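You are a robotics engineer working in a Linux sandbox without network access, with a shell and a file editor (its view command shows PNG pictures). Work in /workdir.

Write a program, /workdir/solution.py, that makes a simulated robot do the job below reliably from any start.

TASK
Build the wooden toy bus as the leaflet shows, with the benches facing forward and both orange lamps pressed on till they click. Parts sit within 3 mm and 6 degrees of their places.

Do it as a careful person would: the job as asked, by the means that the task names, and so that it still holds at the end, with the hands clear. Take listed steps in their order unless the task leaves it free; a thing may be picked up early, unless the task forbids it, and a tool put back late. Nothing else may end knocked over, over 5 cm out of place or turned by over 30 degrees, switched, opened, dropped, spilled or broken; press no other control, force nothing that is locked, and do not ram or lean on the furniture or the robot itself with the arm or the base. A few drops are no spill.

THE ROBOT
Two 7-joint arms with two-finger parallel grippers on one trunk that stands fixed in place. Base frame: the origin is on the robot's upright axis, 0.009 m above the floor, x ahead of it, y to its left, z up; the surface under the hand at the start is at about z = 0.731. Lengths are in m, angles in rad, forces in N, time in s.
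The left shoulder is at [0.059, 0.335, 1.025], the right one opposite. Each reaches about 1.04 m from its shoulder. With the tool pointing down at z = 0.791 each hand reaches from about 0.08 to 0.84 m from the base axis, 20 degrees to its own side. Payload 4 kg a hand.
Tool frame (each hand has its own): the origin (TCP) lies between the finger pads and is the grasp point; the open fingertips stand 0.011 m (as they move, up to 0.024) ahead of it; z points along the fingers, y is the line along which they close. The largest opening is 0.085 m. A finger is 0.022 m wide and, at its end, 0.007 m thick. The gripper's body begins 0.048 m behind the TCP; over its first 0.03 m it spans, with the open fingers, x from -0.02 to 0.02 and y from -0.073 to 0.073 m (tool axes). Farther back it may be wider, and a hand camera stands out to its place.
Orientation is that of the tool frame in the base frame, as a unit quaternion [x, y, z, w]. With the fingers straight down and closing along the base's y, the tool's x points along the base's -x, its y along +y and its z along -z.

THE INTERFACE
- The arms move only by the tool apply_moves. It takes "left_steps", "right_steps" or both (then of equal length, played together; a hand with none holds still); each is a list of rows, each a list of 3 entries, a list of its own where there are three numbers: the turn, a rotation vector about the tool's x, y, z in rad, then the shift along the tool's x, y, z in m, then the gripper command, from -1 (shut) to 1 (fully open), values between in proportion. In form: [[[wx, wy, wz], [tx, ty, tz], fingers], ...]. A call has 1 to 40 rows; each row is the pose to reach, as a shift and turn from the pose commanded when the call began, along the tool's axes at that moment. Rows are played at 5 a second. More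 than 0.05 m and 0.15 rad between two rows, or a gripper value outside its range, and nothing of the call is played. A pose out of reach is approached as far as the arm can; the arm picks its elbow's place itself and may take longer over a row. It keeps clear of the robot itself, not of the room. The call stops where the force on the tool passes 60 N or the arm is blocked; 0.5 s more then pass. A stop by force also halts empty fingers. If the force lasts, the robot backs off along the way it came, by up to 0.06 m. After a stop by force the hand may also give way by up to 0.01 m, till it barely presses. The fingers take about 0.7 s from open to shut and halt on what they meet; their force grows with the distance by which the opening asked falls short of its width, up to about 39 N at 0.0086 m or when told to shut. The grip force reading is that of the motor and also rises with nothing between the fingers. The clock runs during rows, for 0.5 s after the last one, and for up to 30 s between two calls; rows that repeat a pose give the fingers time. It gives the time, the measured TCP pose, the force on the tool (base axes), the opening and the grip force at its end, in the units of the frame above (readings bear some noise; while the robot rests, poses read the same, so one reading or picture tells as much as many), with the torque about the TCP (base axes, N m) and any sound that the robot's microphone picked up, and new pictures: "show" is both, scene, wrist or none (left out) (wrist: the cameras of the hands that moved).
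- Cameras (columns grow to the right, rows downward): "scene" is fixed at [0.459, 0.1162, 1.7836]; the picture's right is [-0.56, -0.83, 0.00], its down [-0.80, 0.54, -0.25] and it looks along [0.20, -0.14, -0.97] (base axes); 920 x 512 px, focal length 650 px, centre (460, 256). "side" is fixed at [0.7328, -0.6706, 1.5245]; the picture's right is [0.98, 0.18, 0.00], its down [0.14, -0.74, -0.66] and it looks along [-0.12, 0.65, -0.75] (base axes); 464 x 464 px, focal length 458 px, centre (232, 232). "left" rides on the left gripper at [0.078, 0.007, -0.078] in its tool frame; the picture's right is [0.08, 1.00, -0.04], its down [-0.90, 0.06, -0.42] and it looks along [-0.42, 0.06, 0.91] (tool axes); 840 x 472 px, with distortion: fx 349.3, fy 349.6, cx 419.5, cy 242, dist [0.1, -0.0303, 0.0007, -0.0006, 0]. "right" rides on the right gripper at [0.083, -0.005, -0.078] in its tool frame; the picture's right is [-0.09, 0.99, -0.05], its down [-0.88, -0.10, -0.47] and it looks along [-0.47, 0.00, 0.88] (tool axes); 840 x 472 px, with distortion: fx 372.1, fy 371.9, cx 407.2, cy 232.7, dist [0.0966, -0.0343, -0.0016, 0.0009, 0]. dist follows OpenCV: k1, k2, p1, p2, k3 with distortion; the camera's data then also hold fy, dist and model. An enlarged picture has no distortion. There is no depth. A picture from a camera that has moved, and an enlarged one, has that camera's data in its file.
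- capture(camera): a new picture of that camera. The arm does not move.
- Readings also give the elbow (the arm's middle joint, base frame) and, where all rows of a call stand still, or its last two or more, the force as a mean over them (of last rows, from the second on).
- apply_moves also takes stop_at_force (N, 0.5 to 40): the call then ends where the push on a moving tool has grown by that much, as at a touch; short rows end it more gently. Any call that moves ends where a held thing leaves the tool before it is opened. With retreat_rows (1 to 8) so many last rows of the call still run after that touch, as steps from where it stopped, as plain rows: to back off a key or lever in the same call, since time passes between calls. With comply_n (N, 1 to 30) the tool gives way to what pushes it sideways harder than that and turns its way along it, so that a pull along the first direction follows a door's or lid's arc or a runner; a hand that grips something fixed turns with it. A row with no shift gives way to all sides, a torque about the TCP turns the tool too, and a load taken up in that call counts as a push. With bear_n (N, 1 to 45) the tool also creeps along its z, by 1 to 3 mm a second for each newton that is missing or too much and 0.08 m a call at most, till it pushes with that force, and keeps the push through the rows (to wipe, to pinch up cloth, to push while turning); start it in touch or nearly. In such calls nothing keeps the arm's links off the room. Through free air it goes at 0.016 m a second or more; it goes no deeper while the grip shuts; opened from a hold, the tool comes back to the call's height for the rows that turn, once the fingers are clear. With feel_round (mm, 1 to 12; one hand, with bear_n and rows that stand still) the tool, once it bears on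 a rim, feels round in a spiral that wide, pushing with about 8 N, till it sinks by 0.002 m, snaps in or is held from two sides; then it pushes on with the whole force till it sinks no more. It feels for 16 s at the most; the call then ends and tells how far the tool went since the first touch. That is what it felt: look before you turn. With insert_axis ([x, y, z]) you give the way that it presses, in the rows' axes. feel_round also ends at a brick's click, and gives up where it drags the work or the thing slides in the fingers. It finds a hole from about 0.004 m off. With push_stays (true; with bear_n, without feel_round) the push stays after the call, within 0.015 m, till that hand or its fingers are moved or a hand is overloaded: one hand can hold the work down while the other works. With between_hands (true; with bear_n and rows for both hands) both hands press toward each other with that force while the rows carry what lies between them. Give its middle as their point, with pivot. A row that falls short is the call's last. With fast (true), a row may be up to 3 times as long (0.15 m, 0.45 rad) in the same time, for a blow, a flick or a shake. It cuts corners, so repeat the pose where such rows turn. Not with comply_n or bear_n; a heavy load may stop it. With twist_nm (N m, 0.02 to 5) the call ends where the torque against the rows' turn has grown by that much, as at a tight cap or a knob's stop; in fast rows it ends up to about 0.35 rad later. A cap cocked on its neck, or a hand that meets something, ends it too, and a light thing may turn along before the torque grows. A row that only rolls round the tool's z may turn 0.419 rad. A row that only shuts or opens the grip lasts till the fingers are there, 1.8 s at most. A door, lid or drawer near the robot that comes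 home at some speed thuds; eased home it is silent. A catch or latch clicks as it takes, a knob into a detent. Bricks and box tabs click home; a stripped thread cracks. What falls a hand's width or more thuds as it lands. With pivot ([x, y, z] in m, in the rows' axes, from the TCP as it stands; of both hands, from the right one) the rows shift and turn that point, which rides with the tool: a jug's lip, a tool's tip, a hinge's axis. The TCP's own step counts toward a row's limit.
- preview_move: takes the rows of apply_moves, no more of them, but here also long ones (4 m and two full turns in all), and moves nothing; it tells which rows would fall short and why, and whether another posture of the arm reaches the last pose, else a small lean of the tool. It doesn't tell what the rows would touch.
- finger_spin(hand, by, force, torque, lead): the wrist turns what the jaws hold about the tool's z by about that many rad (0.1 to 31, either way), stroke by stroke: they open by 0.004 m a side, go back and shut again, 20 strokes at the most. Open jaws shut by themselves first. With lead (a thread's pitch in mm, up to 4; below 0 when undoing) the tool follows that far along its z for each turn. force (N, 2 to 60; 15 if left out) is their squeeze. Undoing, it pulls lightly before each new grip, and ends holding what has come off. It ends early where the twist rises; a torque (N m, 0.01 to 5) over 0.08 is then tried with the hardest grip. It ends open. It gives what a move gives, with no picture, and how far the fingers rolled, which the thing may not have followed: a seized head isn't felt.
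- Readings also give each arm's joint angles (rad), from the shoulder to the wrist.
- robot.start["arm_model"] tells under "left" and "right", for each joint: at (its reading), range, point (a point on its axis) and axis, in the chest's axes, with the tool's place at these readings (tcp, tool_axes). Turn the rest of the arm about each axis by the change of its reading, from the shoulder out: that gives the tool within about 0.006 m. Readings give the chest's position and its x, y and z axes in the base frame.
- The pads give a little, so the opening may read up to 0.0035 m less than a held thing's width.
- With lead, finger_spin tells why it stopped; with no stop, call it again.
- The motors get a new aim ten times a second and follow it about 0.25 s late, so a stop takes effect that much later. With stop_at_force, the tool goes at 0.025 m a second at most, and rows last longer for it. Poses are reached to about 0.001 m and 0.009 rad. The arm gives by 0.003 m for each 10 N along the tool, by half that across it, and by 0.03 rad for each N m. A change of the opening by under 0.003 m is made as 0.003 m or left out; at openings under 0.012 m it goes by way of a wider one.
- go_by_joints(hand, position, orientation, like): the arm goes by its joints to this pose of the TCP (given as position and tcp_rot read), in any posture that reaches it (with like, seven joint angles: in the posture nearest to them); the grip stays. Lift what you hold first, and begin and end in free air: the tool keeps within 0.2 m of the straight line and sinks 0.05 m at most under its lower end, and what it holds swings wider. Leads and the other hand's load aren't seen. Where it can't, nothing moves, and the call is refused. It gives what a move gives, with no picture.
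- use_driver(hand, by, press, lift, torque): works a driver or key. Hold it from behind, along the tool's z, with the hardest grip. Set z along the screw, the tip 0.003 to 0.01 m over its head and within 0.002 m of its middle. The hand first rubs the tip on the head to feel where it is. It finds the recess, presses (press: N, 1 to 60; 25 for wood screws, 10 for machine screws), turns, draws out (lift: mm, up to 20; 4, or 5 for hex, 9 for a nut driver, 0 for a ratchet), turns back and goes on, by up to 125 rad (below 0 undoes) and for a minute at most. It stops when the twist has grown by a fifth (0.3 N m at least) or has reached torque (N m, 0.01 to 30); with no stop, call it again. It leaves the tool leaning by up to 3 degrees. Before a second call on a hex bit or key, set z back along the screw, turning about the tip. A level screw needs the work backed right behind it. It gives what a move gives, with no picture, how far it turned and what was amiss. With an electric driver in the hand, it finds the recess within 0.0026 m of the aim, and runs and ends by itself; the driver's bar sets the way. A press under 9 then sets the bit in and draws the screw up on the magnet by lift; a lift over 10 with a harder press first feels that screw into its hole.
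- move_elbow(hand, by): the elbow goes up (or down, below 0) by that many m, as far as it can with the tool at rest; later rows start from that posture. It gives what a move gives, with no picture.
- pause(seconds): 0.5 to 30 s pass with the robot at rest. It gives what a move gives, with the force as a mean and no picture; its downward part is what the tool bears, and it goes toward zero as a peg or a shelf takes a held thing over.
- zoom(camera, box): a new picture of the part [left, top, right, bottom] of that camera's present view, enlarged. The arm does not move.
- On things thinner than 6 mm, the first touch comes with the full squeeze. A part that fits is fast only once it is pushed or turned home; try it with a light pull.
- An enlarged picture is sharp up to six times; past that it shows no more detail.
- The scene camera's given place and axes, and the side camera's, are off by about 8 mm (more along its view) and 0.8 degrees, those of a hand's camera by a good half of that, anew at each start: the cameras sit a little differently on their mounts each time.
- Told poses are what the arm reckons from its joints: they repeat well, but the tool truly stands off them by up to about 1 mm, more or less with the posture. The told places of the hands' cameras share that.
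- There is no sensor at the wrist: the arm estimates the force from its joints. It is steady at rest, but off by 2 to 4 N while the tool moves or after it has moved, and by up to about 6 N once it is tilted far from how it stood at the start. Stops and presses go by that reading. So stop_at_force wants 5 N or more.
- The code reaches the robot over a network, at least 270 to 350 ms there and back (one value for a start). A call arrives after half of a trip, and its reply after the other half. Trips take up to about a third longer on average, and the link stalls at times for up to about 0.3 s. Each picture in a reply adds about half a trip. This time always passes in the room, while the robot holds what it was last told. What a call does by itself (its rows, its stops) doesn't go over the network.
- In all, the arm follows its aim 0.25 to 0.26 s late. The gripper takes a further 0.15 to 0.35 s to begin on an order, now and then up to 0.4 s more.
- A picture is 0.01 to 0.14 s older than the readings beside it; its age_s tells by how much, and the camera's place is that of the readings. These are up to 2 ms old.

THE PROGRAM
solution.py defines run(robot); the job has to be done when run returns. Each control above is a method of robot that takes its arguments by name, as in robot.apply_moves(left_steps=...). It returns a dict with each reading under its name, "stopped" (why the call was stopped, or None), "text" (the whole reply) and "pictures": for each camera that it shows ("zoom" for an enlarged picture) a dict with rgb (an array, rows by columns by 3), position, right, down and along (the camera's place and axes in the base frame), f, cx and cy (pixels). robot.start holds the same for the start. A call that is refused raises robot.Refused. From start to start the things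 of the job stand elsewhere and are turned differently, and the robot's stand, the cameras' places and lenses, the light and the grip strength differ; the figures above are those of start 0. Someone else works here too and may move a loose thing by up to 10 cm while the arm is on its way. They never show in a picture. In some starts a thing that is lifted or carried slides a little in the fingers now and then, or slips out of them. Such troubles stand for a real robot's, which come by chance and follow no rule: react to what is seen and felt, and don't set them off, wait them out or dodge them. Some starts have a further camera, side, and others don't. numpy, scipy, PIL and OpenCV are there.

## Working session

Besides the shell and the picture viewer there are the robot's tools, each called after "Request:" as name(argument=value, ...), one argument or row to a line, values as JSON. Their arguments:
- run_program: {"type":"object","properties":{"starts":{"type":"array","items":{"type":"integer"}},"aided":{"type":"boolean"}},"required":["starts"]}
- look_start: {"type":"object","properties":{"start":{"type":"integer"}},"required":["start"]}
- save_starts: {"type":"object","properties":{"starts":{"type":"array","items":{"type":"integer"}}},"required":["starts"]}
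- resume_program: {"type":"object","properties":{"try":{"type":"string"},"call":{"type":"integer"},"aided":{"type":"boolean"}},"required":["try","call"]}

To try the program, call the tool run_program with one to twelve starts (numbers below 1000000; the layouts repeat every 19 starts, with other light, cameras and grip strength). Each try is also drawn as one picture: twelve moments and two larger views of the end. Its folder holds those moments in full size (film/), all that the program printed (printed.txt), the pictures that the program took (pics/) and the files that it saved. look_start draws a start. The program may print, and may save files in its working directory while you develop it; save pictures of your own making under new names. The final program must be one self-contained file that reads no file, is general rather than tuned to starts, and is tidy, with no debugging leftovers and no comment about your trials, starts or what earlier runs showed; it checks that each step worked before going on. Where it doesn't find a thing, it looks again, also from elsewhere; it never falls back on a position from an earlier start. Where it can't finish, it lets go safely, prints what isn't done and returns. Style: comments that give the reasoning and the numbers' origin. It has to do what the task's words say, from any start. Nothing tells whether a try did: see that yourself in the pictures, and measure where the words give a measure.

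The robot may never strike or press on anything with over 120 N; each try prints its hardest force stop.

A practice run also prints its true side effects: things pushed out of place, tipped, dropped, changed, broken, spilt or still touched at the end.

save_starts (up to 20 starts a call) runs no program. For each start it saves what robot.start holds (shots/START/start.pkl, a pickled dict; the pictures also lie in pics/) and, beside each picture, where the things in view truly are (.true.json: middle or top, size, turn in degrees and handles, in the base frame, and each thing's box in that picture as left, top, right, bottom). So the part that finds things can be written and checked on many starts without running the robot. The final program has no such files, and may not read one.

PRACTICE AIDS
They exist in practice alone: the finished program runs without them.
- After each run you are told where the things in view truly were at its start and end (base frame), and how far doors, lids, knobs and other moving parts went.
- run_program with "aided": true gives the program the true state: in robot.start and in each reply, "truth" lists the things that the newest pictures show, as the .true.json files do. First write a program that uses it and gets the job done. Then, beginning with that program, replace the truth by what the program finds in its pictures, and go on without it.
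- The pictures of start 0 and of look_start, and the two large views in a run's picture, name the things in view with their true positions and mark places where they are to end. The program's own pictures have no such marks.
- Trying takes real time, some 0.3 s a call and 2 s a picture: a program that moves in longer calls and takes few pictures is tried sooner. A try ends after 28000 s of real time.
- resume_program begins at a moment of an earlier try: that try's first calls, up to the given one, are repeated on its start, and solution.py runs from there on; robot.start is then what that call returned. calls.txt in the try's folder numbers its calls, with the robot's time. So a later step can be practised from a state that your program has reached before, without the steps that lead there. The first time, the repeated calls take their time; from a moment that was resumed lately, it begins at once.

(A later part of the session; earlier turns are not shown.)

Request:
run_program(
  starts=[20,22,25,28,50,33,35,36],
  aided=true,
)

```text
start 20: the program ran to its end; ended at 2649 s after 974 calls; force stops 0; side effects: none; picture: runs/019_start20/film.png
truly, at the start (base frame, m): toy bus chassis middle [0.633, -0.116, 0.781], turned -98.0 degrees; green toy bench middle [0.568, 0.255, 0.767], turned -114.0 degrees; red toy bench middle [0.496, -0.193, 0.767], turned 179.0 degrees; blue toy bench middle [0.883, 0.259, 0.767], turned 136.0 degrees; yellow toy bench middle [0.743, -0.357, 0.767], turned 94.0 degrees; blue toy bonnet middle [0.483, -0.364, 0.762], turned -60.0 degrees; green back panel middle [0.672, 0.244, 0.801], turned -178.0 degrees; white windscreen frame middle [0.674, 0.204, 0.801], turned -178.0 degrees; orange toy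 ladder middle [0.675, 0.164, 0.804], turned -178.0 degrees; silver toy grille middle [0.676, 0.124, 0.776], turned -178.0 degrees; red roof sign middle [0.678, 0.084, 0.772], turned 2.0 degrees; yellow toy roof middle [0.789, -0.123, 0.756], turned -80.0 degrees; red toy drum middle [0.648, -0.441, 0.761], turned -11.0 degrees; brown toy trunk middle [0.776, 0.041, 0.761], turned -123.0 degrees; toy coffee bale middle [0.587, -0.302, 0.763], turned -128.0 degrees; silver toy churn middle [0.551, -0.559, 0.766], turned 116.0 degrees
truly, at the end (base frame, m): toy bus chassis middle [0.63, -0.096, 0.781], turned -94.0 degrees; green toy bench middle [0.637, 0.001, 0.808], turned -94.0 degrees; red toy bench middle [0.635, -0.023, 0.812], turned -94.0 degrees; blue toy bench middle [0.633, -0.059, 0.812], turned -95.0 degrees; yellow toy bench middle [0.629, -0.114, 0.808], turned -94.0 degrees; blue toy bonnet middle [0.624, -0.182, 0.804], turned -94.0 degrees; green back panel middle [0.64, 0.029, 0.824], turned 176.0 degrees; white windscreen frame middle [0.627, -0.144, 0.824], turned 176.0 degrees; orange toy ladder middle [0.641, 0.047, 0.834], turned 176.0 degrees; silver toy grille middle [0.621, -0.22, 0.799], turned 176.0 degrees; red roof sign middle [0.688, 0.046, 0.76], turned -4.0 degrees; yellow toy roof middle [0.634, -0.057, 0.874], turned -94.0 degrees; red toy drum middle [0.638, 0.002, 0.887], turned 2.0 degrees; brown toy trunk middle [0.635, -0.036, 0.887], turned -95.0 degrees; toy coffee bale middle [0.633, -0.074, 0.889], turned 86.0 degrees; silver toy churn middle [0.629, -0.114, 0.892], turned -170.0 degrees
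11 drops 15 mounted FAILED ladder dev: too many examinations FAILED sign the sign could not be mounted

start 22: the program ran to its end; ended at 2427 s after 837 calls; force stops 0; side effects: none; picture: runs/019_start22/film.png
truly, at the start (base frame, m): toy bus chassis middle [0.549, -0.153, 0.77], turned -97.0 degrees; green toy bench middle [0.496, 0.146, 0.756], turned -35.0 degrees; red toy bench middle [0.491, 0.245, 0.756], turned -121.0 degrees; blue toy bench middle [0.448, -0.04, 0.756], turned 132.0 degrees; yellow toy bench middle [0.656, 0.289, 0.756], turned 148.0 degrees; blue toy bonnet middle [0.782, -0.389, 0.751], turned -44.0 degrees; green back panel middle [0.656, 0.184, 0.79], turned 147.0 degrees; white windscreen frame middle [0.635, 0.151, 0.79], turned 147.0 degrees; orange toy ladder middle [0.613, 0.119, 0.792], turned 147.0 degrees; silver toy grille middle [0.592, 0.087, 0.766], turned 147.0 degrees; red roof sign middle [0.571, 0.054, 0.761], turned 147.0 degrees; yellow toy roof middle [0.713, -0.153, 0.746], turned -82.0 degrees; red toy drum middle [0.421, -0.194, 0.75], turned -143.0 degrees; brown toy trunk middle [0.44, -0.373, 0.75], turned 60.0 degrees; toy coffee bale middle [0.428, -0.118, 0.753], turned -19.0 degrees; silver toy churn middle [0.626, -0.582, 0.755], turned 29.0 degrees
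truly, at the end (base frame, m): toy bus chassis middle [0.547, -0.154, 0.77], turned -98.0 degrees; green toy bench middle [0.56, -0.061, 0.796], turned -98.0 degrees; red toy bench middle [0.555, -0.098, 0.796], turned -98.0 degrees; blue toy bench middle [0.55, -0.134, 0.796], turned -98.0 degrees; yellow toy bench middle [0.544, -0.171, 0.796], turned -98.0 degrees; blue toy bonnet middle [0.535, -0.236, 0.792], turned 82.0 degrees; green back panel middle [0.564, -0.034, 0.812], turned 172.0 degrees; white windscreen frame middle [0.54, -0.2, 0.812], turned 172.0 degrees; orange toy ladder middle [0.567, -0.017, 0.821], turned 172.0 degrees; silver toy grille middle [0.592, 0.087, 0.766], turned 147.0 degrees; red roof sign middle [0.539, -0.009, 0.738], turned 145.0 degrees; yellow toy roof middle [0.552, -0.117, 0.86], turned -98.0 degrees; red toy drum middle [0.561, -0.06, 0.872], turned -177.0 degrees; brown toy trunk middle [0.556, -0.096, 0.872], turned 82.0 degrees; toy coffee bale middle [0.55, -0.133, 0.875], turned -98.0 degrees; silver toy churn middle [0.788, -0.646, 0.749], turned -114.0 degrees
11 drops 14 mounted FAILED grille dev: too many examinations FAILED churn dev: too many examinations FAILED sign Traceback (most recent call last):

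start 25: the program ran to its end; ended at 1686 s after 703 calls; force stops 0; side effects: chiva bench red on the floor; chiva sign was dropped, not set down; picture: runs/019_start25/film.png
truly, at the start (base frame, m): toy bus chassis middle [0.562, -0.171, 0.777], turned -105.0 degrees; green toy bench middle [0.883, 0.038, 0.763], turned -68.0 degrees; red toy bench middle [0.569, 0.313, 0.763], turned -20.0 degrees; blue toy bench middle [0.522, 0.114, 0.763], turned -40.0 degrees; yellow toy bench middle [0.522, 0.014, 0.763], turned 170.0 degrees; blue toy bonnet middle [0.561, -0.392, 0.758], turned 156.0 degrees; green back panel middle [0.694, 0.205, 0.797], turned 173.0 degrees; white windscreen frame middle [0.69, 0.166, 0.797], turned 173.0 degrees; orange toy ladder middle [0.685, 0.128, 0.8], turned 173.0 degrees; silver toy grille middle [0.68, 0.089, 0.773], turned 173.0 degrees; red roof sign middle [0.676, 0.05, 0.769], turned 173.0 degrees; yellow toy roof middle [0.703, -0.275, 0.753], turned -127.0 degrees; red toy drum middle [0.47, -0.175, 0.758], turned -6.0 degrees; brown toy trunk middle [0.374, -0.393, 0.758], turned -2.0 degrees; toy coffee bale middle [0.416, -0.289, 0.76], turned -118.0 degrees; silver toy churn middle [0.462, -0.378, 0.763], turned -40.0 degrees
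truly, at the end (base frame, m): toy bus chassis middle [0.561, -0.174, 0.777], turned -105.0 degrees; green toy bench middle [0.585, -0.082, 0.804], turned -105.0 degrees; red toy bench middle [0.443, 0.283, 0.01], turned -162.0 degrees; blue toy bench middle [0.566, -0.154, 0.804], turned -105.0 degrees; yellow toy bench middle [0.557, -0.19, 0.804], turned -104.0 degrees; blue toy bonnet middle [0.539, -0.255, 0.8], turned -105.0 degrees; green back panel middle [0.592, -0.055, 0.82], turned 165.0 degrees; white windscreen frame middle [0.549, -0.219, 0.82], turned 165.0 degrees; orange toy ladder middle [0.597, -0.038, 0.829], turned 166.0 degrees; silver toy grille middle [1.007, -0.018, 0.745], turned -117.0 degrees; red roof sign middle [0.627, 0.005, 0.745], turned 175.0 degrees; yellow toy roof middle [0.571, -0.137, 0.869], turned -105.0 degrees; red toy drum middle [0.586, -0.08, 0.881], turned 160.0 degrees; brown toy trunk middle [0.576, -0.117, 0.881], turned 75.0 degrees; toy coffee bale middle [0.567, -0.152, 0.883], turned -105.0 degrees; silver toy churn middle [0.557, -0.191, 0.886], turned -37.0 degrees
10 drops 14 mounted FAILED red bench dev: on the floor FAILED grille the grille could not be mounted FAILED sign the sign could not be mounted

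start 28: the program ran to its end; ended at 1546 s after 700 calls; force stops 0; side effects: none; picture: runs/019_start28/film.png
truly, at the start (base frame, m): toy bus chassis middle [0.52, 0.214, 0.783], turned -77.0 degrees; green toy bench middle [0.347, 0.548, 0.768], turned -141.0 degrees; red toy bench middle [0.643, 0.477, 0.768], turned 59.0 degrees; blue toy bench middle [0.382, 0.343, 0.768], turned -166.0 degrees; yellow toy bench middle [0.393, 0.447, 0.768], turned -85.0 degrees; blue toy bonnet middle [0.581, 0.025, 0.764], turned 154.0 degrees; green back panel middle [0.482, 0.641, 0.803], turned -164.0 degrees; white windscreen frame middle [0.493, 0.603, 0.803], turned -164.0 degrees; orange toy ladder middle [0.503, 0.564, 0.806], turned -164.0 degrees; silver toy grille middle [0.514, 0.526, 0.778], turned -164.0 degrees; red roof sign middle [0.525, 0.488, 0.774], turned -164.0 degrees; yellow toy roof middle [0.683, 0.263, 0.758], turned -69.0 degrees; red toy drum middle [0.419, 0.137, 0.763], turned -178.0 degrees; brown toy trunk middle [0.689, -0.029, 0.763], turned 163.0 degrees; toy coffee bale middle [0.573, -0.148, 0.765], turned 81.0 degrees; silver toy churn middle [0.522, -0.025, 0.768], turned -145.0 degrees
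truly, at the end (base frame, m): toy bus chassis middle [0.517, 0.217, 0.783], turned -78.0 degrees; green toy bench middle [0.497, 0.311, 0.81], turned -78.0 degrees; red toy bench middle [0.505, 0.275, 0.81], turned -78.0 degrees; blue toy bench middle [0.513, 0.238, 0.81], turned -78.0 degrees; yellow toy bench middle [0.52, 0.2, 0.81], turned -78.0 degrees; blue toy bonnet middle [0.535, 0.134, 0.805], turned -78.0 degrees; green back panel middle [0.491, 0.339, 0.826], turned 12.0 degrees; white windscreen frame middle [0.527, 0.171, 0.826], turned -168.0 degrees; orange toy ladder middle [0.487, 0.358, 0.835], turned -168.0 degrees; silver toy grille middle [0.543, 0.097, 0.801], turned 13.0 degrees; red roof sign middle [0.532, 0.155, 0.88], turned 12.0 degrees; yellow toy roof middle [0.509, 0.255, 0.875], turned -78.0 degrees; red toy drum middle [0.497, 0.313, 0.888], turned -166.0 degrees; brown toy trunk middle [0.505, 0.276, 0.888], turned 102.0 degrees; toy coffee bale middle [0.513, 0.24, 0.89], turned 102.0 degrees; silver toy churn middle [0.522, 0.2, 0.893], turned -138.0 degrees
11 drops 17 mounted

start 50: the program ran to its end; ended at 1765 s after 635 calls; force stops 0; side effects: chiva bench yellow on the floor; chiva lamp0 on the floor; picture: runs/019_start50/film.png
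truly, at the start (base frame, m): toy bus chassis middle [0.579, -0.167, 0.774], turned -104.0 degrees; green toy bench middle [0.751, 0.295, 0.759], turned 166.0 degrees; red toy bench middle [0.805, -0.011, 0.759], turned -175.0 degrees; blue toy bench middle [0.541, -0.52, 0.759], turned 30.0 degrees; yellow toy bench middle [0.478, -0.15, 0.759], turned -52.0 degrees; blue toy bonnet middle [0.676, 0.32, 0.755], turned 27.0 degrees; green back panel middle [0.66, 0.22, 0.795], turned 168.0 degrees; white windscreen frame middle [0.652, 0.18, 0.795], turned 168.0 degrees; orange toy ladder middle [0.644, 0.14, 0.798], turned 168.0 degrees; silver toy grille middle [0.635, 0.1, 0.77], turned 168.0 degrees; red roof sign middle [0.627, 0.06, 0.765], turned 168.0 degrees; yellow toy roof middle [0.736, -0.19, 0.749], turned -96.0 degrees; red toy drum middle [0.417, -0.277, 0.754], turned -122.0 degrees; brown toy trunk middle [0.699, -0.36, 0.754], turned -79.0 degrees; toy coffee bale middle [0.637, -0.412, 0.756], turned 147.0 degrees; silver toy churn middle [0.477, -0.443, 0.759], turned 176.0 degrees
truly, at the end (base frame, m): toy bus chassis middle [0.579, -0.168, 0.774], turned -104.0 degrees; green toy bench middle [0.603, -0.072, 0.802], turned -104.0 degrees; red toy bench middle [0.593, -0.11, 0.802], turned -104.0 degrees; blue toy bench middle [0.584, -0.147, 0.802], turned -104.0 degrees; yellow toy bench middle [0.452, 0.215, 0.011], turned -115.0 degrees; blue toy bonnet middle [0.559, -0.252, 0.797], turned -104.0 degrees; green back panel middle [0.61, -0.044, 0.818], turned 166.0 degrees; white windscreen frame middle [0.567, -0.215, 0.818], turned 166.0 degrees; orange toy ladder middle [0.647, 0.199, 0.76], turned 160.0 degrees; silver toy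 grille middle [0.549, -0.29, 0.793], turned 166.0 degrees; red roof sign middle [0.564, -0.232, 0.874], turned 166.0 degrees; yellow toy roof middle [0.589, -0.129, 0.869], turned -104.0 degrees; red toy drum middle [0.604, -0.07, 0.881], turned -129.0 degrees; brown toy trunk middle [0.595, -0.108, 0.881], turned -104.0 degrees; toy coffee bale middle [0.585, -0.146, 0.884], turned 76.0 degrees; silver toy churn middle [0.576, -0.185, 0.887], turned -153.0 degrees
9 drops 14 mounted FAILED yellow bench dev: on the floor FAILED left lamp dev: too many examinations FAILED ladder Traceback (most recent call last):

start 33: the program ran to its end; ended at 1808 s after 674 calls; force stops 0; side effects: chiva bench red on the floor; picture: runs/019_start33/film.png
truly, at the start (base frame, m): toy bus chassis middle [0.594, 0.127, 0.771], turned -83.0 degrees; green toy bench middle [0.757, 0.302, 0.756], turned -85.0 degrees; red toy bench middle [0.458, 0.585, 0.756], turned -60.0 degrees; blue toy bench middle [0.462, 0.068, 0.756], turned -142.0 degrees; yellow toy bench middle [0.696, 0.581, 0.756], turned -147.0 degrees; blue toy bonnet middle [0.486, -0.23, 0.752], turned 92.0 degrees; green back panel middle [0.523, 0.481, 0.791], turned -152.0 degrees; white windscreen frame middle [0.542, 0.446, 0.791], turned -152.0 degrees; orange toy ladder middle [0.561, 0.411, 0.794], turned -152.0 degrees; silver toy grille middle [0.579, 0.375, 0.766], turned -152.0 degrees; red roof sign middle [0.598, 0.34, 0.762], turned -152.0 degrees; yellow toy roof middle [0.736, 0.147, 0.746], turned -78.0 degrees; red toy drum middle [0.553, -0.079, 0.751], turned -177.0 degrees; brown toy trunk middle [0.52, 0.011, 0.751], turned 87.0 degrees; toy coffee bale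 middle [0.467, -0.091, 0.753], turned 155.0 degrees; silver toy churn middle [0.696, -0.104, 0.756], turned -140.0 degrees
truly, at the end (base frame, m): toy bus chassis middle [0.593, 0.138, 0.771], turned -83.0 degrees; green toy bench middle [0.582, 0.235, 0.798], turned -83.0 degrees; red toy bench middle [-0.206, 0.917, 0.008], turned -67.0 degrees; blue toy bench middle [0.591, 0.159, 0.798], turned -84.0 degrees; yellow toy bench middle [0.595, 0.121, 0.798], turned -83.0 degrees; blue toy bonnet middle [0.603, 0.053, 0.794], turned 97.0 degrees; green back panel middle [0.579, 0.263, 0.814], turned -173.0 degrees; white windscreen frame middle [0.598, 0.091, 0.814], turned -173.0 degrees; orange toy ladder middle [0.577, 0.281, 0.824], turned -174.0 degrees; silver toy grille middle [0.58, 0.375, 0.766], turned -152.0 degrees; red roof sign middle [0.601, 0.074, 0.869], turned -173.0 degrees; yellow toy roof middle [0.589, 0.177, 0.864], turned -83.0 degrees; red toy drum middle [0.582, 0.237, 0.876], turned -169.0 degrees; brown toy trunk middle [0.587, 0.199, 0.876], turned 97.0 degrees; toy coffee bale middle [0.591, 0.161, 0.879], turned 97.0 degrees; silver toy churn middle [0.596, 0.121, 0.882], turned -155.0 degrees
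7 drops 15 mounted FAILED red bench dev: on the floor FAILED grille dev: too many examinations

start 35: the program ran to its end; ended at 1602 s after 677 calls; force stops 0; side effects: chiva churn on the floor; picture: runs/019_start35/film.png
truly, at the start (base frame, m): toy bus chassis middle [0.543, -0.121, 0.769], turned -104.0 degrees; green toy bench middle [0.515, -0.394, 0.755], turned -136.0 degrees; red toy bench middle [0.508, 0.276, 0.755], turned -145.0 degrees; blue toy bench middle [0.629, 0.352, 0.755], turned -169.0 degrees; yellow toy bench middle [0.463, -0.008, 0.755], turned -45.0 degrees; blue toy bonnet middle [0.565, 0.169, 0.75], turned -107.0 degrees; green back panel middle [0.71, 0.249, 0.789], turned 157.0 degrees; white windscreen frame middle [0.695, 0.213, 0.789], turned 157.0 degrees; orange toy ladder middle [0.679, 0.177, 0.792], turned 157.0 degrees; silver toy grille middle [0.664, 0.142, 0.765], turned 157.0 degrees; red roof sign middle [0.649, 0.106, 0.76], turned 157.0 degrees; yellow toy roof middle [0.751, -0.023, 0.745], turned -105.0 degrees; red toy drum middle [0.452, -0.485, 0.749], turned 162.0 degrees; brown toy trunk middle [0.689, -0.178, 0.749], turned -176.0 degrees; toy coffee bale middle [0.391, -0.421, 0.752], turned -158.0 degrees; silver toy churn middle [0.411, -0.115, 0.754], turned 123.0 degrees
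truly, at the end (base frame, m): toy bus chassis middle [0.542, -0.123, 0.769], turned -105.0 degrees; green toy bench middle [0.567, -0.032, 0.796], turned -105.0 degrees; red toy bench middle [0.557, -0.068, 0.796], turned -105.0 degrees; blue toy bench middle [0.547, -0.104, 0.796], turned -105.0 degrees; yellow toy bench middle [0.538, -0.14, 0.796], turned -105.0 degrees; blue toy bonnet middle [0.521, -0.204, 0.791], turned -105.0 degrees; green back panel middle [0.574, -0.005, 0.811], turned 165.0 degrees; white windscreen frame middle [0.531, -0.168, 0.811], turned -15.0 degrees; orange toy ladder middle [0.579, 0.013, 0.82], turned 166.0 degrees; silver toy grille middle [0.714, 0.073, 0.737], turned -37.0 degrees; red roof sign middle [0.527, -0.184, 0.865], turned 165.0 degrees; yellow toy roof middle [0.553, -0.086, 0.86], turned -105.0 degrees; red toy drum middle [0.568, -0.03, 0.872], turned 168.0 degrees; brown toy trunk middle [0.559, -0.065, 0.872], turned -104.0 degrees; toy coffee bale middle [0.549, -0.102, 0.874], turned -105.0 degrees; silver toy churn middle [0.386, -0.658, 0.007], turned -151.0 degrees
8 drops 15 mounted FAILED grille Traceback (most recent call last): FAILED churn dev: on the floor

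start 36: the program ran to its end; ended at 1624 s after 682 calls; force stops 0; side effects: none; picture: runs/019_start36/film.png
truly, at the start (base frame, m): toy bus chassis middle [0.581, 0.058, 0.776], turned -96.0 degrees; green toy bench middle [0.794, 0.38, 0.762], turned -174.0 degrees; red toy bench middle [0.604, 0.524, 0.762], turned -150.0 degrees; blue toy bench middle [0.822, -0.157, 0.762], turned -74.0 degrees; yellow toy bench middle [0.789, 0.263, 0.762], turned 0.0 degrees; blue toy bonnet middle [0.723, -0.117, 0.758], turned -43.0 degrees; green back panel middle [0.653, 0.421, 0.797], turned -179.0 degrees; white windscreen frame middle [0.653, 0.382, 0.797], turned -179.0 degrees; orange toy ladder middle [0.653, 0.342, 0.8], turned -179.0 degrees; silver toy grille middle [0.654, 0.302, 0.772], turned -179.0 degrees; red roof sign middle [0.654, 0.263, 0.768], turned -179.0 degrees; yellow toy roof middle [0.726, 0.064, 0.752], turned -91.0 degrees; red toy drum middle [0.544, 0.276, 0.757], turned 3.0 degrees; brown toy trunk middle [0.715, -0.263, 0.757], turned 27.0 degrees; toy coffee bale middle [0.557, -0.166, 0.759], turned 100.0 degrees; silver toy churn middle [0.471, 0.05, 0.762], turned -71.0 degrees
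truly, at the end (base frame, m): toy bus chassis middle [0.58, 0.054, 0.776], turned -96.0 degrees; green toy bench middle [0.59, 0.149, 0.804], turned -96.0 degrees; red toy bench middle [0.586, 0.112, 0.804], turned -96.0 degrees; blue toy bench middle [0.583, 0.074, 0.804], turned -96.0 degrees; yellow toy bench middle [0.579, 0.037, 0.804], turned -96.0 degrees; blue toy bonnet middle [0.572, -0.031, 0.799], turned -96.0 degrees; green back panel middle [0.593, 0.177, 0.819], turned 174.0 degrees; white windscreen frame middle [0.576, 0.007, 0.819], turned 174.0 degrees; orange toy ladder middle [0.595, 0.195, 0.829], turned 174.0 degrees; silver toy grille middle [0.568, -0.068, 0.795], turned -6.0 degrees; red roof sign middle [0.575, -0.011, 0.874], turned 174.0 degrees; yellow toy roof middle [0.585, 0.092, 0.869], turned -96.0 degrees; red toy drum middle [0.591, 0.151, 0.881], turned -14.0 degrees; brown toy trunk middle [0.587, 0.114, 0.881], turned 84.0 degrees; toy coffee bale middle [0.584, 0.076, 0.884], turned 84.0 degrees; silver toy churn middle [0.58, 0.036, 0.886], turned -45.0 degrees
9 drops 17 mounted
```

```bash
cd /workdir && for s in 22 50 35; do echo "=== $s"; grep -A40 "FAILED .* Traceback" runs/019_start$s/log.txt | cut -c1-200 | head -60; done
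```

```text
=== 22
FAILED sign Traceback (most recent call last):
  File "solution.py", line 2518, in mount
    try: _mount(b,name)
         ~~~~~~^^^^^^^^
  File "solution.py", line 2433, in w
    t=time.time();r=f(*a,**k);D.dt=time.time()-t;after(r,*a,**k);return r
                    ~^^^^^^^^
  File "solution.py", line 2369, in mount
    plan = self.pick(name)
  File "solution.py", line 2433, in w
    t=time.time();r=f(*a,**k);D.dt=time.time()-t;after(r,*a,**k);return r
                    ~^^^^^^^^
  File "solution.py", line 2166, in pick
    plan, far = self.approach(name)
                ~~~~~~~~~~~~~^^^^^^
  File "solution.py", line 2144, in approach
    plan = self.plan_pick(name)
  File "solution.py", line 2137, in plan_pick
    self.slide(name)
    ~~~~~~~~~~^^^^^^
  File "solution.py", line 2125, in slide
    shift = plan_slide(place, name, arm, low)
  File "solution.py", line 2433, in w
    t=time.time();r=f(*a,**k);D.dt=time.time()-t;after(r,*a,**k);return r
                                                 ~~~~~^^^^^^^^^^
TypeError: <lambda>() takes 4 positional arguments but 5 were given

=== 50
FAILED ladder Traceback (most recent call last):
  File "solution.py", line 2518, in mount
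    try: _mount(b,name)
         ~~~~~~^^^^^^^^
  File "solution.py", line 2433, in w
    t=time.time();r=f(*a,**k);D.dt=time.time()-t;after(r,*a,**k);return r
                    ~^^^^^^^^
  File "solution.py", line 2369, in mount
    plan = self.pick(name)
  File "solution.py", line 2433, in w
    t=time.time();r=f(*a,**k);D.dt=time.time()-t;after(r,*a,**k);return r
                    ~^^^^^^^^
  File "solution.py", line 2166, in pick
    plan, far = self.approach(name)
                ~~~~~~~~~~~~~^^^^^^
  File "solution.py", line 2144, in approach
    plan = self.plan_pick(name)
  File "solution.py", line 2137, in plan_pick
    self.slide(name)
    ~~~~~~~~~~^^^^^^
  File "solution.py", line 2125, in slide
    shift = plan_slide(place, name, arm, low)
  File "solution.py", line 2433, in w
    t=time.time();r=f(*a,**k);D.dt=time.time()-t;after(r,*a,**k);return r
                                                 ~~~~~^^^^^^^^^^
TypeError: <lambda>() takes 4 positional arguments but 5 were given

[586 1632] plan sign right 1.1 w8 o16 lean 1/0  1s
[589 1640]  follow rack [-1.5  0.8 -0.5  0.2 -0.1  0.1] 0.47 #209
[590 1640]  confirm 0.91/0.91 #210
[590 1640] plan sign right 0.8 w8 o16 lean 2/0  1s
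[592 1646]  near [-0.  -0.1  0.1 -4.3  3.8 -0.5] 0.93 #211
[593 1650]   guarded True [ 0.1  0.  -0.6  0.  -3.7  5.6] [2.0, 1.6, 2.4]
[595 1653] DROP sign rise [625.   58.4 866.2]
Looking again: drill.
[605 1666]  follow chassis [-0.   0.1  0.2  0.7  0.7  0.1] 0.85 #212
[605 1666]  follow rack [ 0.4 -4.9  0.  -0.   0.  -0.9] 0.94 #213
[605 1666] find yellow bench 0.40 7s [663.  213.7 750.7] #214
[605 1666] find sign 0.13 2s  #215
[605 1666] find left lamp 0.21 3s [650.  252.1 744.8] #216
[605 1666] survey done 24s
=== 35
FAILED grille Traceback (most recent call last):
  File "solution.py", line 2518, in mount
    try: _mount(b,name)
         ~~~~~~^^^^^^^^
  File "solution.py", line 2433, in w
    t=time.time();r=f(*a,**k);D.dt=time.time()-t;after(r,*a,**k);return r
                    ~^^^^^^^^
  File "solution.py", line 2369, in mount
    plan = self.pick(name)
  File "solution.py", line 2433, in w
    t=time.time();r=f(*a,**k);D.dt=time.time()-t;after(r,*a,**k);return r
                    ~^^^^^^^^
  File "solution.py", line 2166, in pick
    plan, far = self.approach(name)
                ~~~~~~~~~~~~~^^^^^^
  File "solution.py", line 2144, in approach
    plan = self.plan_pick(name)
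  File "solution.py", line 2137, in plan_pick
    self.slide(name)
    ~~~~~~~~~~^^^^^^
  File "solution.py", line 2125, in slide
    shift = plan_slide(place, name, arm, low)
  File "solution.py", line 2433, in w
    t=time.time();r=f(*a,**k);D.dt=time.time()-t;after(r,*a,**k);return r
                                                 ~~~~~^^^^^^^^^^
TypeError: <lambda>() takes 4 positional arguments but 5 were given

[265 650] plan bonnet left 0.6 w57 o73 lean 0/0  2s
[269 658]  confirm 0.89/0.89 #74
[269 658] plan bonnet left 0.4 w57 o73 lean 0/0  0s
[271 661]  near [-0.3  0.1 -0.2  0.   0.   1.2] 0.95 #75
[272 665]   guarded True [-0.1 -0.2 -0.   1.2 -2.5  1.4] [-0.7, 0.9, -0.4]
[274 670]  picked width 57.6 57.4
[277 674]  grip [-0.4 -0.  -0.  -0.6 -2.4  1.3] 0.92 #76
[277 674]  follow chassis [-0.7  0.2 -0.3  1.4 -0.1 -1.5] 0.74 #77
[279 676]  grip [-0.1 -0.3  0.1  0.6  0.8 -0.5] 0.92 #78
[279 676]  follow chassis [ 0.1 -0.1 -0.1  1.   0.3 -0.9] 0.70 #79
[280 678]   guarded True [-0.2  0.5 -0.  -1.4  0.7 -0.9] [0.1, -0.6, -1.2]
[281 680]   guarded True [-0.2  0.4 -0.  -1.4  0.7 -0.9] [0.1, -0.6, -1.2]
[282 683]   guarded True [-0.2  0.3  0.2 -1.4  0.7 -0.9] [-0.7, 0.1, -1.3]
[286 688]  follow chassis [-0.1 -0.   0.   0.4  0.1  1.3] 0.71 #80
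```

```bash
cd /workdir && cat src/80_job.py
```

```text
# ---------------------------------------------------------------------------
# The job
# ---------------------------------------------------------------------------

LEANS = (0.3, 0.1, 0.5, -0.2, 0.7)  # Of the tool, for looking down; the camera leans 0.45 against it.
# Distance, yaw and leans for calibrating: only views that differ in all three tell the errors apart.
STANDS = ((0.38, 1.5, (0.3, 0.1, 0.5)), (0.27, 3.1, (0.1, 0.3)), (0.34, 4.6, (0.65, 0.45, 0.2)))
PECKS = ((0, 0), (2, 0), (-2, 0), (0, 0), (0, 2), (0, -2), (4, 0), (-4, 0))  # In mm.
ATTEMPTS = 16  # For each part; one that has to be gripped anew takes two.


class Builder:
    def __init__(self, robot):
        self.arms = [Arm(robot, side) for side in ("left", "right")]
        self.cameras = {arm: Camera(robot, arm.side, arm) for arm in self.arms}
        self.scene = Camera(robot, "scene")
        self.place = Workplace()
        self.pilot = Pilot(self.arms, self.place)

    # -- Looking around --

    def first_look(self):
        """Find table, chassis and leaflet roughly, so that the hands can move about."""
        place = self.place
        for camera in (self.scene, *self.cameras.values()):
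            camera.mount = np.eye(4)
            camera.balance(place.table_colour([camera.view_of(camera.first)]), TABLE_GREEN)
        self.pilot.park()
        view = self.scene.shoot()
        place.find_table(view)
        views = itertools.chain([view], self.sweep())
        chassis = next(filter(None, map(place.find_chassis, views)), None)
        if chassis is None:
            raise Setback("the chassis is not to be seen")
        place.things["chassis"] = chassis
        place.find_leaflet(view)
        paper = view.sample(view.rgb, view.skin(place.things["leaflet"], [])[0])
        if len(paper):
            self.scene.balance(np.percentile(paper, 70, axis=0), np.ones(3))

    def measure_chassis(self):
        """Measure the table's height, the kit's size and the cameras' errors on the chassis."""
        place, chassis = self.place, self.place.things["chassis"]
        scene = self.scene.shoot()
        shots = [(self.scene, scene)]
        for arm in self.arms[::-1]:
            camera = self.cameras[arm]
            views = [camera.shoot() for stand in STANDS
                     if self.pilot.look_from(camera, chassis.middle, *stand)]
            if views:
                camera.balance(place.table_colour(views), place.table_colour([scene]))
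            shots += [(camera, view) for view in views]
        self.pilot.park()
        shots.insert(0, (self.scene, self.scene.shoot()))  # Tells whether the chassis stood still.
        sightings = []
        for camera, view in shots:
            score, (found,) = locate([chassis], view, [], FLOATING, 0.05)
            if score > FAINT:
                sightings.append((camera, view, found))
        # A view that takes the rear for the front is outvoted.
        forward = sum(found.pose[:3, 0] for _, _, found in sightings)
        sightings = [sighting for sighting in sightings if sighting[2].pose[:3, 0] @ forward > 0]
        if len({camera for camera, _, _ in sightings}) < 3:
            raise Setback("not all cameras find the chassis")
        chassis = place.things["chassis"] = calibrate(sightings)
        place.scale, place.table = chassis.scale, chassis.pose[2, 3] - chassis.scale * DECK_HEIGHT
        place.find_table(scene)
        place.find_leaflet(scene)

    def get_bearings(self):
        for _ in range(3):
            try:
                self.first_look()
                self.measure_chassis()
                self.take_stock()
                return
            except Setback as setback:
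                print(f"Looking again: {setback}.")
        raise Impasse("the workplace could not be made out")

    def nearest_camera(self, point):
        return self.cameras[min(self.arms, key=lambda arm: length(point - arm.shoulder))]

    def sweep(self, centre=(0.6, 0, 0)):
        """Views of the whole table from the hands' cameras, those around the centre first."""
        level = self.place.table
        grid = lattice((0.52, 0.76), np.linspace(-0.54, 0.54, 5), [level])
        for point in (np.array([*centre[:2], level]), *grid[np.argsort(length(grid - centre))]):
            camera = self.nearest_camera(point)
            if self.pilot.look_from(camera, point, 0.38, 3.1, LEANS):
                yield camera.shoot()

    def survey(self):
        """Find all things anew in the scene camera; gives its picture."""
        place = self.place
        self.pilot.park()
        views = self.scene.overview()
        place.follow("chassis", views[:1])
        place.find_rack(views)
        for name in place.loose():
            place.find_part(name, views)
        return views[0]

    def take_stock(self):
        """Find the whole kit; what the scene camera misses, with the hands' cameras."""
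        place = self.place
        self.survey()
        missing = [name for name in place.loose() if name not in place.things]
        for view in self.sweep() if missing else ():
            if "rack" not in place.things:
                place.find_rack([view])
            missing = [name for name in missing
                       if name in place.loose() and place.find_part(name, [view]) < SURE]
            if not missing:
                break

    def look_closely(self, name, spot):
        """Look for the part at the spot from 0.3 m: from above, and 20 degrees to either side."""
        camera = self.nearest_camera(spot)
        aside = np.cross(Z, unit((spot - camera.arm.shoulder) * (1, 1, 0)))
        rim = spot + (PARTS[name].shape.radius + 0.04) * np.array([X, -X, Y, -Y])
        views = [camera.shoot(rim) for offset in (-0.11, 0, 0.11)
                 if self.pilot.look_from(camera, spot + offset * aside, 0.3, 3.1, LEANS)]
        return self.place.examine(name, spot, views) if views else (0.0, None)

    def track_down(self, name):
        """Find a lost part: look closely at each spot where it may be, the likeliest first."""
        place, visited = self.place, []
        for view in itertools.chain([self.survey()], self.sweep(place.last_seen)):
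            place.find_part(name, [view])
            spots = [place.things.pop(name).middle] if name in place.things else []
            spots += itertools.islice(place.suspects(name, view), 1 if visited else 3)
            spots.insert(2, place.landing(name, place.last_seen + Z, place.last_seen))
            for spot in spots:
                for _ in range(2):  # A faint likeness earns a second look, aimed at it.
                    if all(length(spot - other) > 0.02 for other in visited):
                        visited.append(spot)
                        score, found = self.look_closely(name, spot)
                        if name in place.things:
                            return
                        spot = found.middle if score > FAINT else spot
        raise Impasse(f"the {name} is nowhere to be seen")

    # -- Taking and setting down --

    def slide(self, name):
        """Draw a part into the open under the shut fingertips, which hold better than the table."""
        place, body = self.place, self.place.things[name]
        points, _ = body.skin_from(body.middle + Z)
        points = points[np.argsort(length((points - body.middle)[:, :2]))]
        route = plan_touch(place, self.arms, name, points[:len(points) // 2:len(points) // 24 + 1])
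        arm, low = route.arm, route.path[-1]
        shift = plan_slide(place, name, arm, low)
        self.pilot.descend(route, NEAR)
        place.lose(name)
        place.last_seen = body.middle + shift
        arm.play(straight(arm.aim, low, 2 * MM), stop_at_force=6)
        arm.wipe([arm.aim] * 4 + straight(arm.aim, shifted(arm.aim, shift), 4 * MM), 6)
        arm.way_back = way_up(arm, arm.pose, 0.05, route.path[0][2, 3])
        arm.rise()

    def plan_pick(self, name, former=None):
        plan = plan_move(self.place, self.arms, name, former)
        if not plan:
            self.slide(name)
            raise Setback(f"the fingers had no room at the {name}")
        return plan

    def approach(self, name):
        """Bring a hand over the part; gives a plan made from what its camera sees there."""
        place = self.place
        plan = self.plan_pick(name)
        for _ in range(4):
            arm, camera = plan.arm, self.cameras[plan.arm]
            self.pilot.descend(plan.pick, FAR)
            view = camera.shoot()
            place.watch(name, view)
            corners = place.things[name].corners()
            close = camera.shoot(np.vstack([corners + 0.015 * way for way in (X, -X, Y, -Y)]))
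            if place.confirm(name, close):
                view = close
            elif place.find_part(name, [view]) < SURE:
                raise Setback(f"the {name} is not where it was")
            plan = self.plan_pick(name, plan)
            change = twist_between(arm.aim, plan.pick.path[FAR])
            unchanged = plan.arm is arm and length(change[:3]) < 0.03 and length(change[3:]) < 0.3
            if view is close and unchanged:
                break
        return plan, view

    def pick(self, name):
        """Take the part; gives the plan by which it was taken."""
        place = self.place
        plan, far = self.approach(name)
        arm, route, body, others = plan.arm, plan.pick, place.things[name], place.without(name)
        self.pilot.descend(route, NEAR)
        near = self.cameras[arm].shoot(body.corners())
        found, = fit([body], [far, near], others, place.freedom(name), 3 * MM)
        # Where its neighbours hide the part, it will do that they are in their places.
        witnesses = [found] if near.extent([found], others) > 40 else others
        if edge_agreement(witnesses, [near], others) < FAINT and near.extent(witnesses, others) > 40:
            place.lose(name)
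            raise Setback(f"the {name} is not where it was")
        place.things[name] = found
        low = found.pose @ inverse(body.pose) @ route.path[-1]
        floor = hand(low, plan.grip.width).corners()[:, 2].min() - place.table
        route = corrected(route, shifted(low, max(0, MM - floor) * Z))
        hover, low = route.path[HOVER:]
        arm.way_back = route.path[::-1]
        if not arm.play(straight(arm.aim, hover, 0.005) + straight(hover, low, 0.005), stop_at_force=10):
            raise Setback(f"the fingers met something at the {name}")
        arm.set_opening(0)
        place.lose(name)
        if abs(arm.width - plan.grip.width) > 4 * MM:
            arm.set_opening(route.opening)
            raise Setback(f"the fingers did not close on the {name} as they should")
        place.held, arm.load = name, [found.at(inverse(plan.grip.pose))]
        arm.rise()
        return plan

    def measure_grip(self, arm):
        """See how the part truly sits in the fingers; gives the picture, blinded by the part."""
        view = self.cameras[arm].shoot()
        found = fit_in_hand(view.blinds.pop(), arm.pose, view, self.place.without())
        arm.load = moved([found], inverse(arm.pose))
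        view.blinds.append(found)
        return view

    def let_go(self, arm, opening):
        self.place.held, arm.load = None, []
        arm.set_opening(max(opening, 0.0125))  # To a smaller one, the fingers go by way of a wider.

    def set_down(self, name, plan):
        """Lay the part on the table, to be gripped anew."""
        arm, route, place = plan.arm, plan.put, self.place
        self.pilot.descend(route, FAR)
        place.watch(name, self.measure_grip(arm))
        if Obstacles(place).gaps(route.body).min() < 5 * MM:
            raise Setback(f"the place for the {name} is no longer free")
        route = corrected(route, route.body.pose @ inverse(arm.load[0].pose))
        self.pilot.descend(route, HOVER)
        arm.play(straight(arm.aim, route.path[-1], 2 * MM), stop_at_force=8)
        self.let_go(arm, route.opening)
        place.things[name] = route.body
        arm.rise()

    # -- Mounting --

    def look_past(self, arm, view, bodies):
        """A picture of the bodies from 0.14 m aside of the view, where most of them will show."""
        start, obstacles, others = arm.aim, Obstacles(self.place), self.place.without()

        def hidden(offset):
            aside = View(view.rgb, shifted(view.pose, offset), view.focal, view.centre,
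                         moved(view.blinds, frame(origin=offset)))
            return -aside.extent(bodies, others)

        for offset in sorted((rotation(i * np.pi / 6 * Z) @ (0.14 * X) for i in range(12)), key=hidden):
            rows = straight(start, shifted(start, offset))
            if (apply(rows[-1], arm.wrist)[0] > NEAREST and arm.rehearse(arm.joints, rows)
                    and all(obstacles.passable(pose, arm.width, arm.load) for pose in rows)):
                arm.go(rows)
                view = self.cameras[arm].shoot()
                arm.go(straight(arm.aim, start))
                break
        return view

    def measure_bus(self, name, arm, views, view):
        """Add the view to the views, and place the bus by what the part is to sit on."""
        place = self.place
        members = ["roof" if SEATS[name][2] == ROOF_TOP else "chassis"]
        if name == "roof":
            members += ["back panel", "windscreen"]
        bodies = place.bodies(members)
        if view.extent(bodies, place.without()) < 200:  # From above, the roof hides all below it.
            if views:
                return
            view = self.look_past(arm, view, bodies)
        views.append(view)
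        if place.follow("chassis", views, members) < LIKELY:
            self.survey()
            raise Setback("the bus is not where it was")

    @staticmethod
    def feel_in(arm, low, depth):
        """Lower the hand to low; where the part lands on a rim, lift it and try a little aside.

        The chamfers catch a part from 1.5 mm off, and the camera errs most along its line of
        sight. Feeling round under load would drag the bus along, as its wheels roll freely.
        """
        ahead = unit(low[:3, :3] @ SIGHT * (1, 1, 0))
        above = shifted(low, (depth + 4 * MM) * Z)
        arm.play(straight(arm.aim, above, 4 * MM), stop_at_force=12)
        for along, across in PECKS:
            offset = MM * (along * ahead + across * np.cross(Z, ahead))
            # Slow where a touch is to be expected. The ladder is left to sink the last 4 mm
            # by itself, since a push on it would lever the roof up.
            stages = [shifted(low, offset + height * Z) for height in
                      (depth + 4 * MM, depth - 5 * MM, 0.12 * depth, 0.04 * depth)]
            arm.play(stages[:1] * 2, stop_at_force=12)
            arm.play([pose for start, end, step in zip(stages, stages[1:], (MM, 3 * MM, MM))
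                      for pose in straight(start, end, step)], stop_at_force=8)
            gap, before = arm.pose[2, 3] - low[2, 3], depth - 1.5 * MM
            while 0.2 * depth < gap < before - 2 * MM:  # It has entered, but binds.
                arm.bear_down(8)
                gap, before = arm.pose[2, 3] - low[2, 3], gap
            if gap < 0.6 * depth:
                return True
            arm.go(straight(arm.aim, shifted(arm.aim, (depth + 4 * MM - gap) * Z), 8 * MM))
        return False

    def insert(self, name, plan):
        """Line the part up in pictures that show it together with the bus, and lower it by feel."""
        place, part, arm, route = self.place, PARTS[name], plan.arm, plan.put
        views = []
        for stage in (FAR, HOVER):
            self.pilot.descend(route, stage)
            self.measure_bus(name, arm, views, self.measure_grip(arm))
            seat = part.nearest_alike(place.seat(name).pose, route.body.pose)
            route = corrected(route, seat @ inverse(arm.load[0].pose))
        arm.way_back, arm.clicked = route.path[::-1], False
        if not self.feel_in(arm, route.path[-1], part.depth * place.scale):
            raise Setback(f"the {name} did not go in")
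        self.let_go(arm, route.opening)
        place.things[name] = place.seat(name)
        arm.go(straight(arm.aim, route.path[HOVER], 0.008))
        return route

    def press(self, name):
        """Press a lamp with the shut fingertips, harder and harder until it clicks."""
        top = self.place.seat(name).world(LAMP.shape.corners[:, 2].max() * Z)
        route = plan_touch(self.place, self.arms, name, [top])
        self.pilot.descend(route, HOVER)
        arm = route.arm
        arm.clicked = False
        for force in (8, 18, 27, 36, 45, 45):  # Push fits take up to 45 N.
            arm.bear_down(force)
            if arm.clicked:
                break
        arm.rise()
        if not arm.clicked:
            raise Setback(f"the {name} did not click")

    def inspect(self, name, arm, route):
        """Make sure that the part sits in its place, from closer by if there is doubt."""
        views, pictures = [], []
        for stage in (FAR, NEAR):
            arm.go(straight(arm.aim, route.path[stage], 0.03))
            pictures.append(self.cameras[arm].shoot())
            self.measure_bus(name, arm, views, pictures[-1])
            if self.place.seated(name, list({*views, *pictures})):
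                return
        raise Setback(f"the {name} does not sit in its place")

    def check_hands(self):
        """Note it if a part has slipped out."""
        for arm in self.arms:
            if arm.load:
                self.place.last_seen = arm.pose[:3, 3]
                arm.set_opening(0)
                if arm.width < EMPTY:
                    self.place.held, arm.load = None, []

    def lay_down(self):
        """Lower what a hand holds onto a free spot of the table, by touch, and let go."""
        for arm in self.arms:
            for body in arm.load:
                obstacles = Obstacles(self.place)
                spots = free_spots(self.place, body, obstacles, arm.shoulder + 0.5 * X)
                poses = (downward(yaw, (*spot, obstacles.top + 0.15))
                         for spot in spots for yaw in range(6))
                pose = next(filter(arm.postures, poses), None)
                if pose is None:
                    raise Setback("there is no room to lay a part down")
                self.pilot.send(arm, pose, arm.postures(pose)[0])
                arm.way_back, self.place.last_seen = [pose], pose[:3, 3]
                low = shifted(pose, (obstacles.table + 0.027 - pose[2, 3]) * Z)
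                arm.play(straight(pose, low, 3 * MM), stop_at_force=8)
                self.let_go(arm, arm.width + 0.02)

    def mount(self, name):
        """Bring one part to its seat, whatever goes amiss on the way."""
        place, in_doubt, misses = self.place, False, 0
        for _ in range(ATTEMPTS):
            try:
                if in_doubt:
                    self.check_hands()
                # After three misses in one grip, the part is laid down and gripped anew.
                plan = place.held and misses < 3 and plan_move(place, self.arms, name)
                if not plan:
                    self.lay_down()
                    if name not in place.things:
                        self.track_down(name)
                    elif in_doubt:
                        self.survey()
                    misses = 0
                    plan = self.pick(name)
                in_doubt = False
                if not plan.put:
                    self.lay_down()
                    continue
                if not plan.final:
                    self.set_down(name, plan)
                    continue
                route = self.insert(name, plan)
                if not plan.arm.clicked:
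                    self.inspect(name, plan.arm, route)
                    if PARTS[name] is LAMP:
                        self.press(name)
                place.riders["chassis"].append(name)
                return
            except Setback as setback:
                print(f"Looking again: {setback}.")
                in_doubt, misses = True, misses + 1
        raise Impasse(f"the {name} could not be mounted")

    def finish(self):
        """Lay down what a hand still holds, and take the hands away."""
        self.check_hands()
        self.lay_down()
        self.pilot.park()


def run(robot):
    builder = Builder(robot)
    try:
        builder.get_bearings()
        for name in SEATS:
            builder.mount(name)
    except Exception as trouble:  # Whatever ends the work, the hands still have to let go safely.
        undone = [name for name in SEATS if name not in builder.place.riders["chassis"]]
        print(f"Stopped, as {trouble}. Not mounted: {', '.join(undone)}.")
    try:
        builder.finish()
    except (Setback, robot.Refused) as trouble:
        print(f"The hands are not clear: {trouble}.")
```

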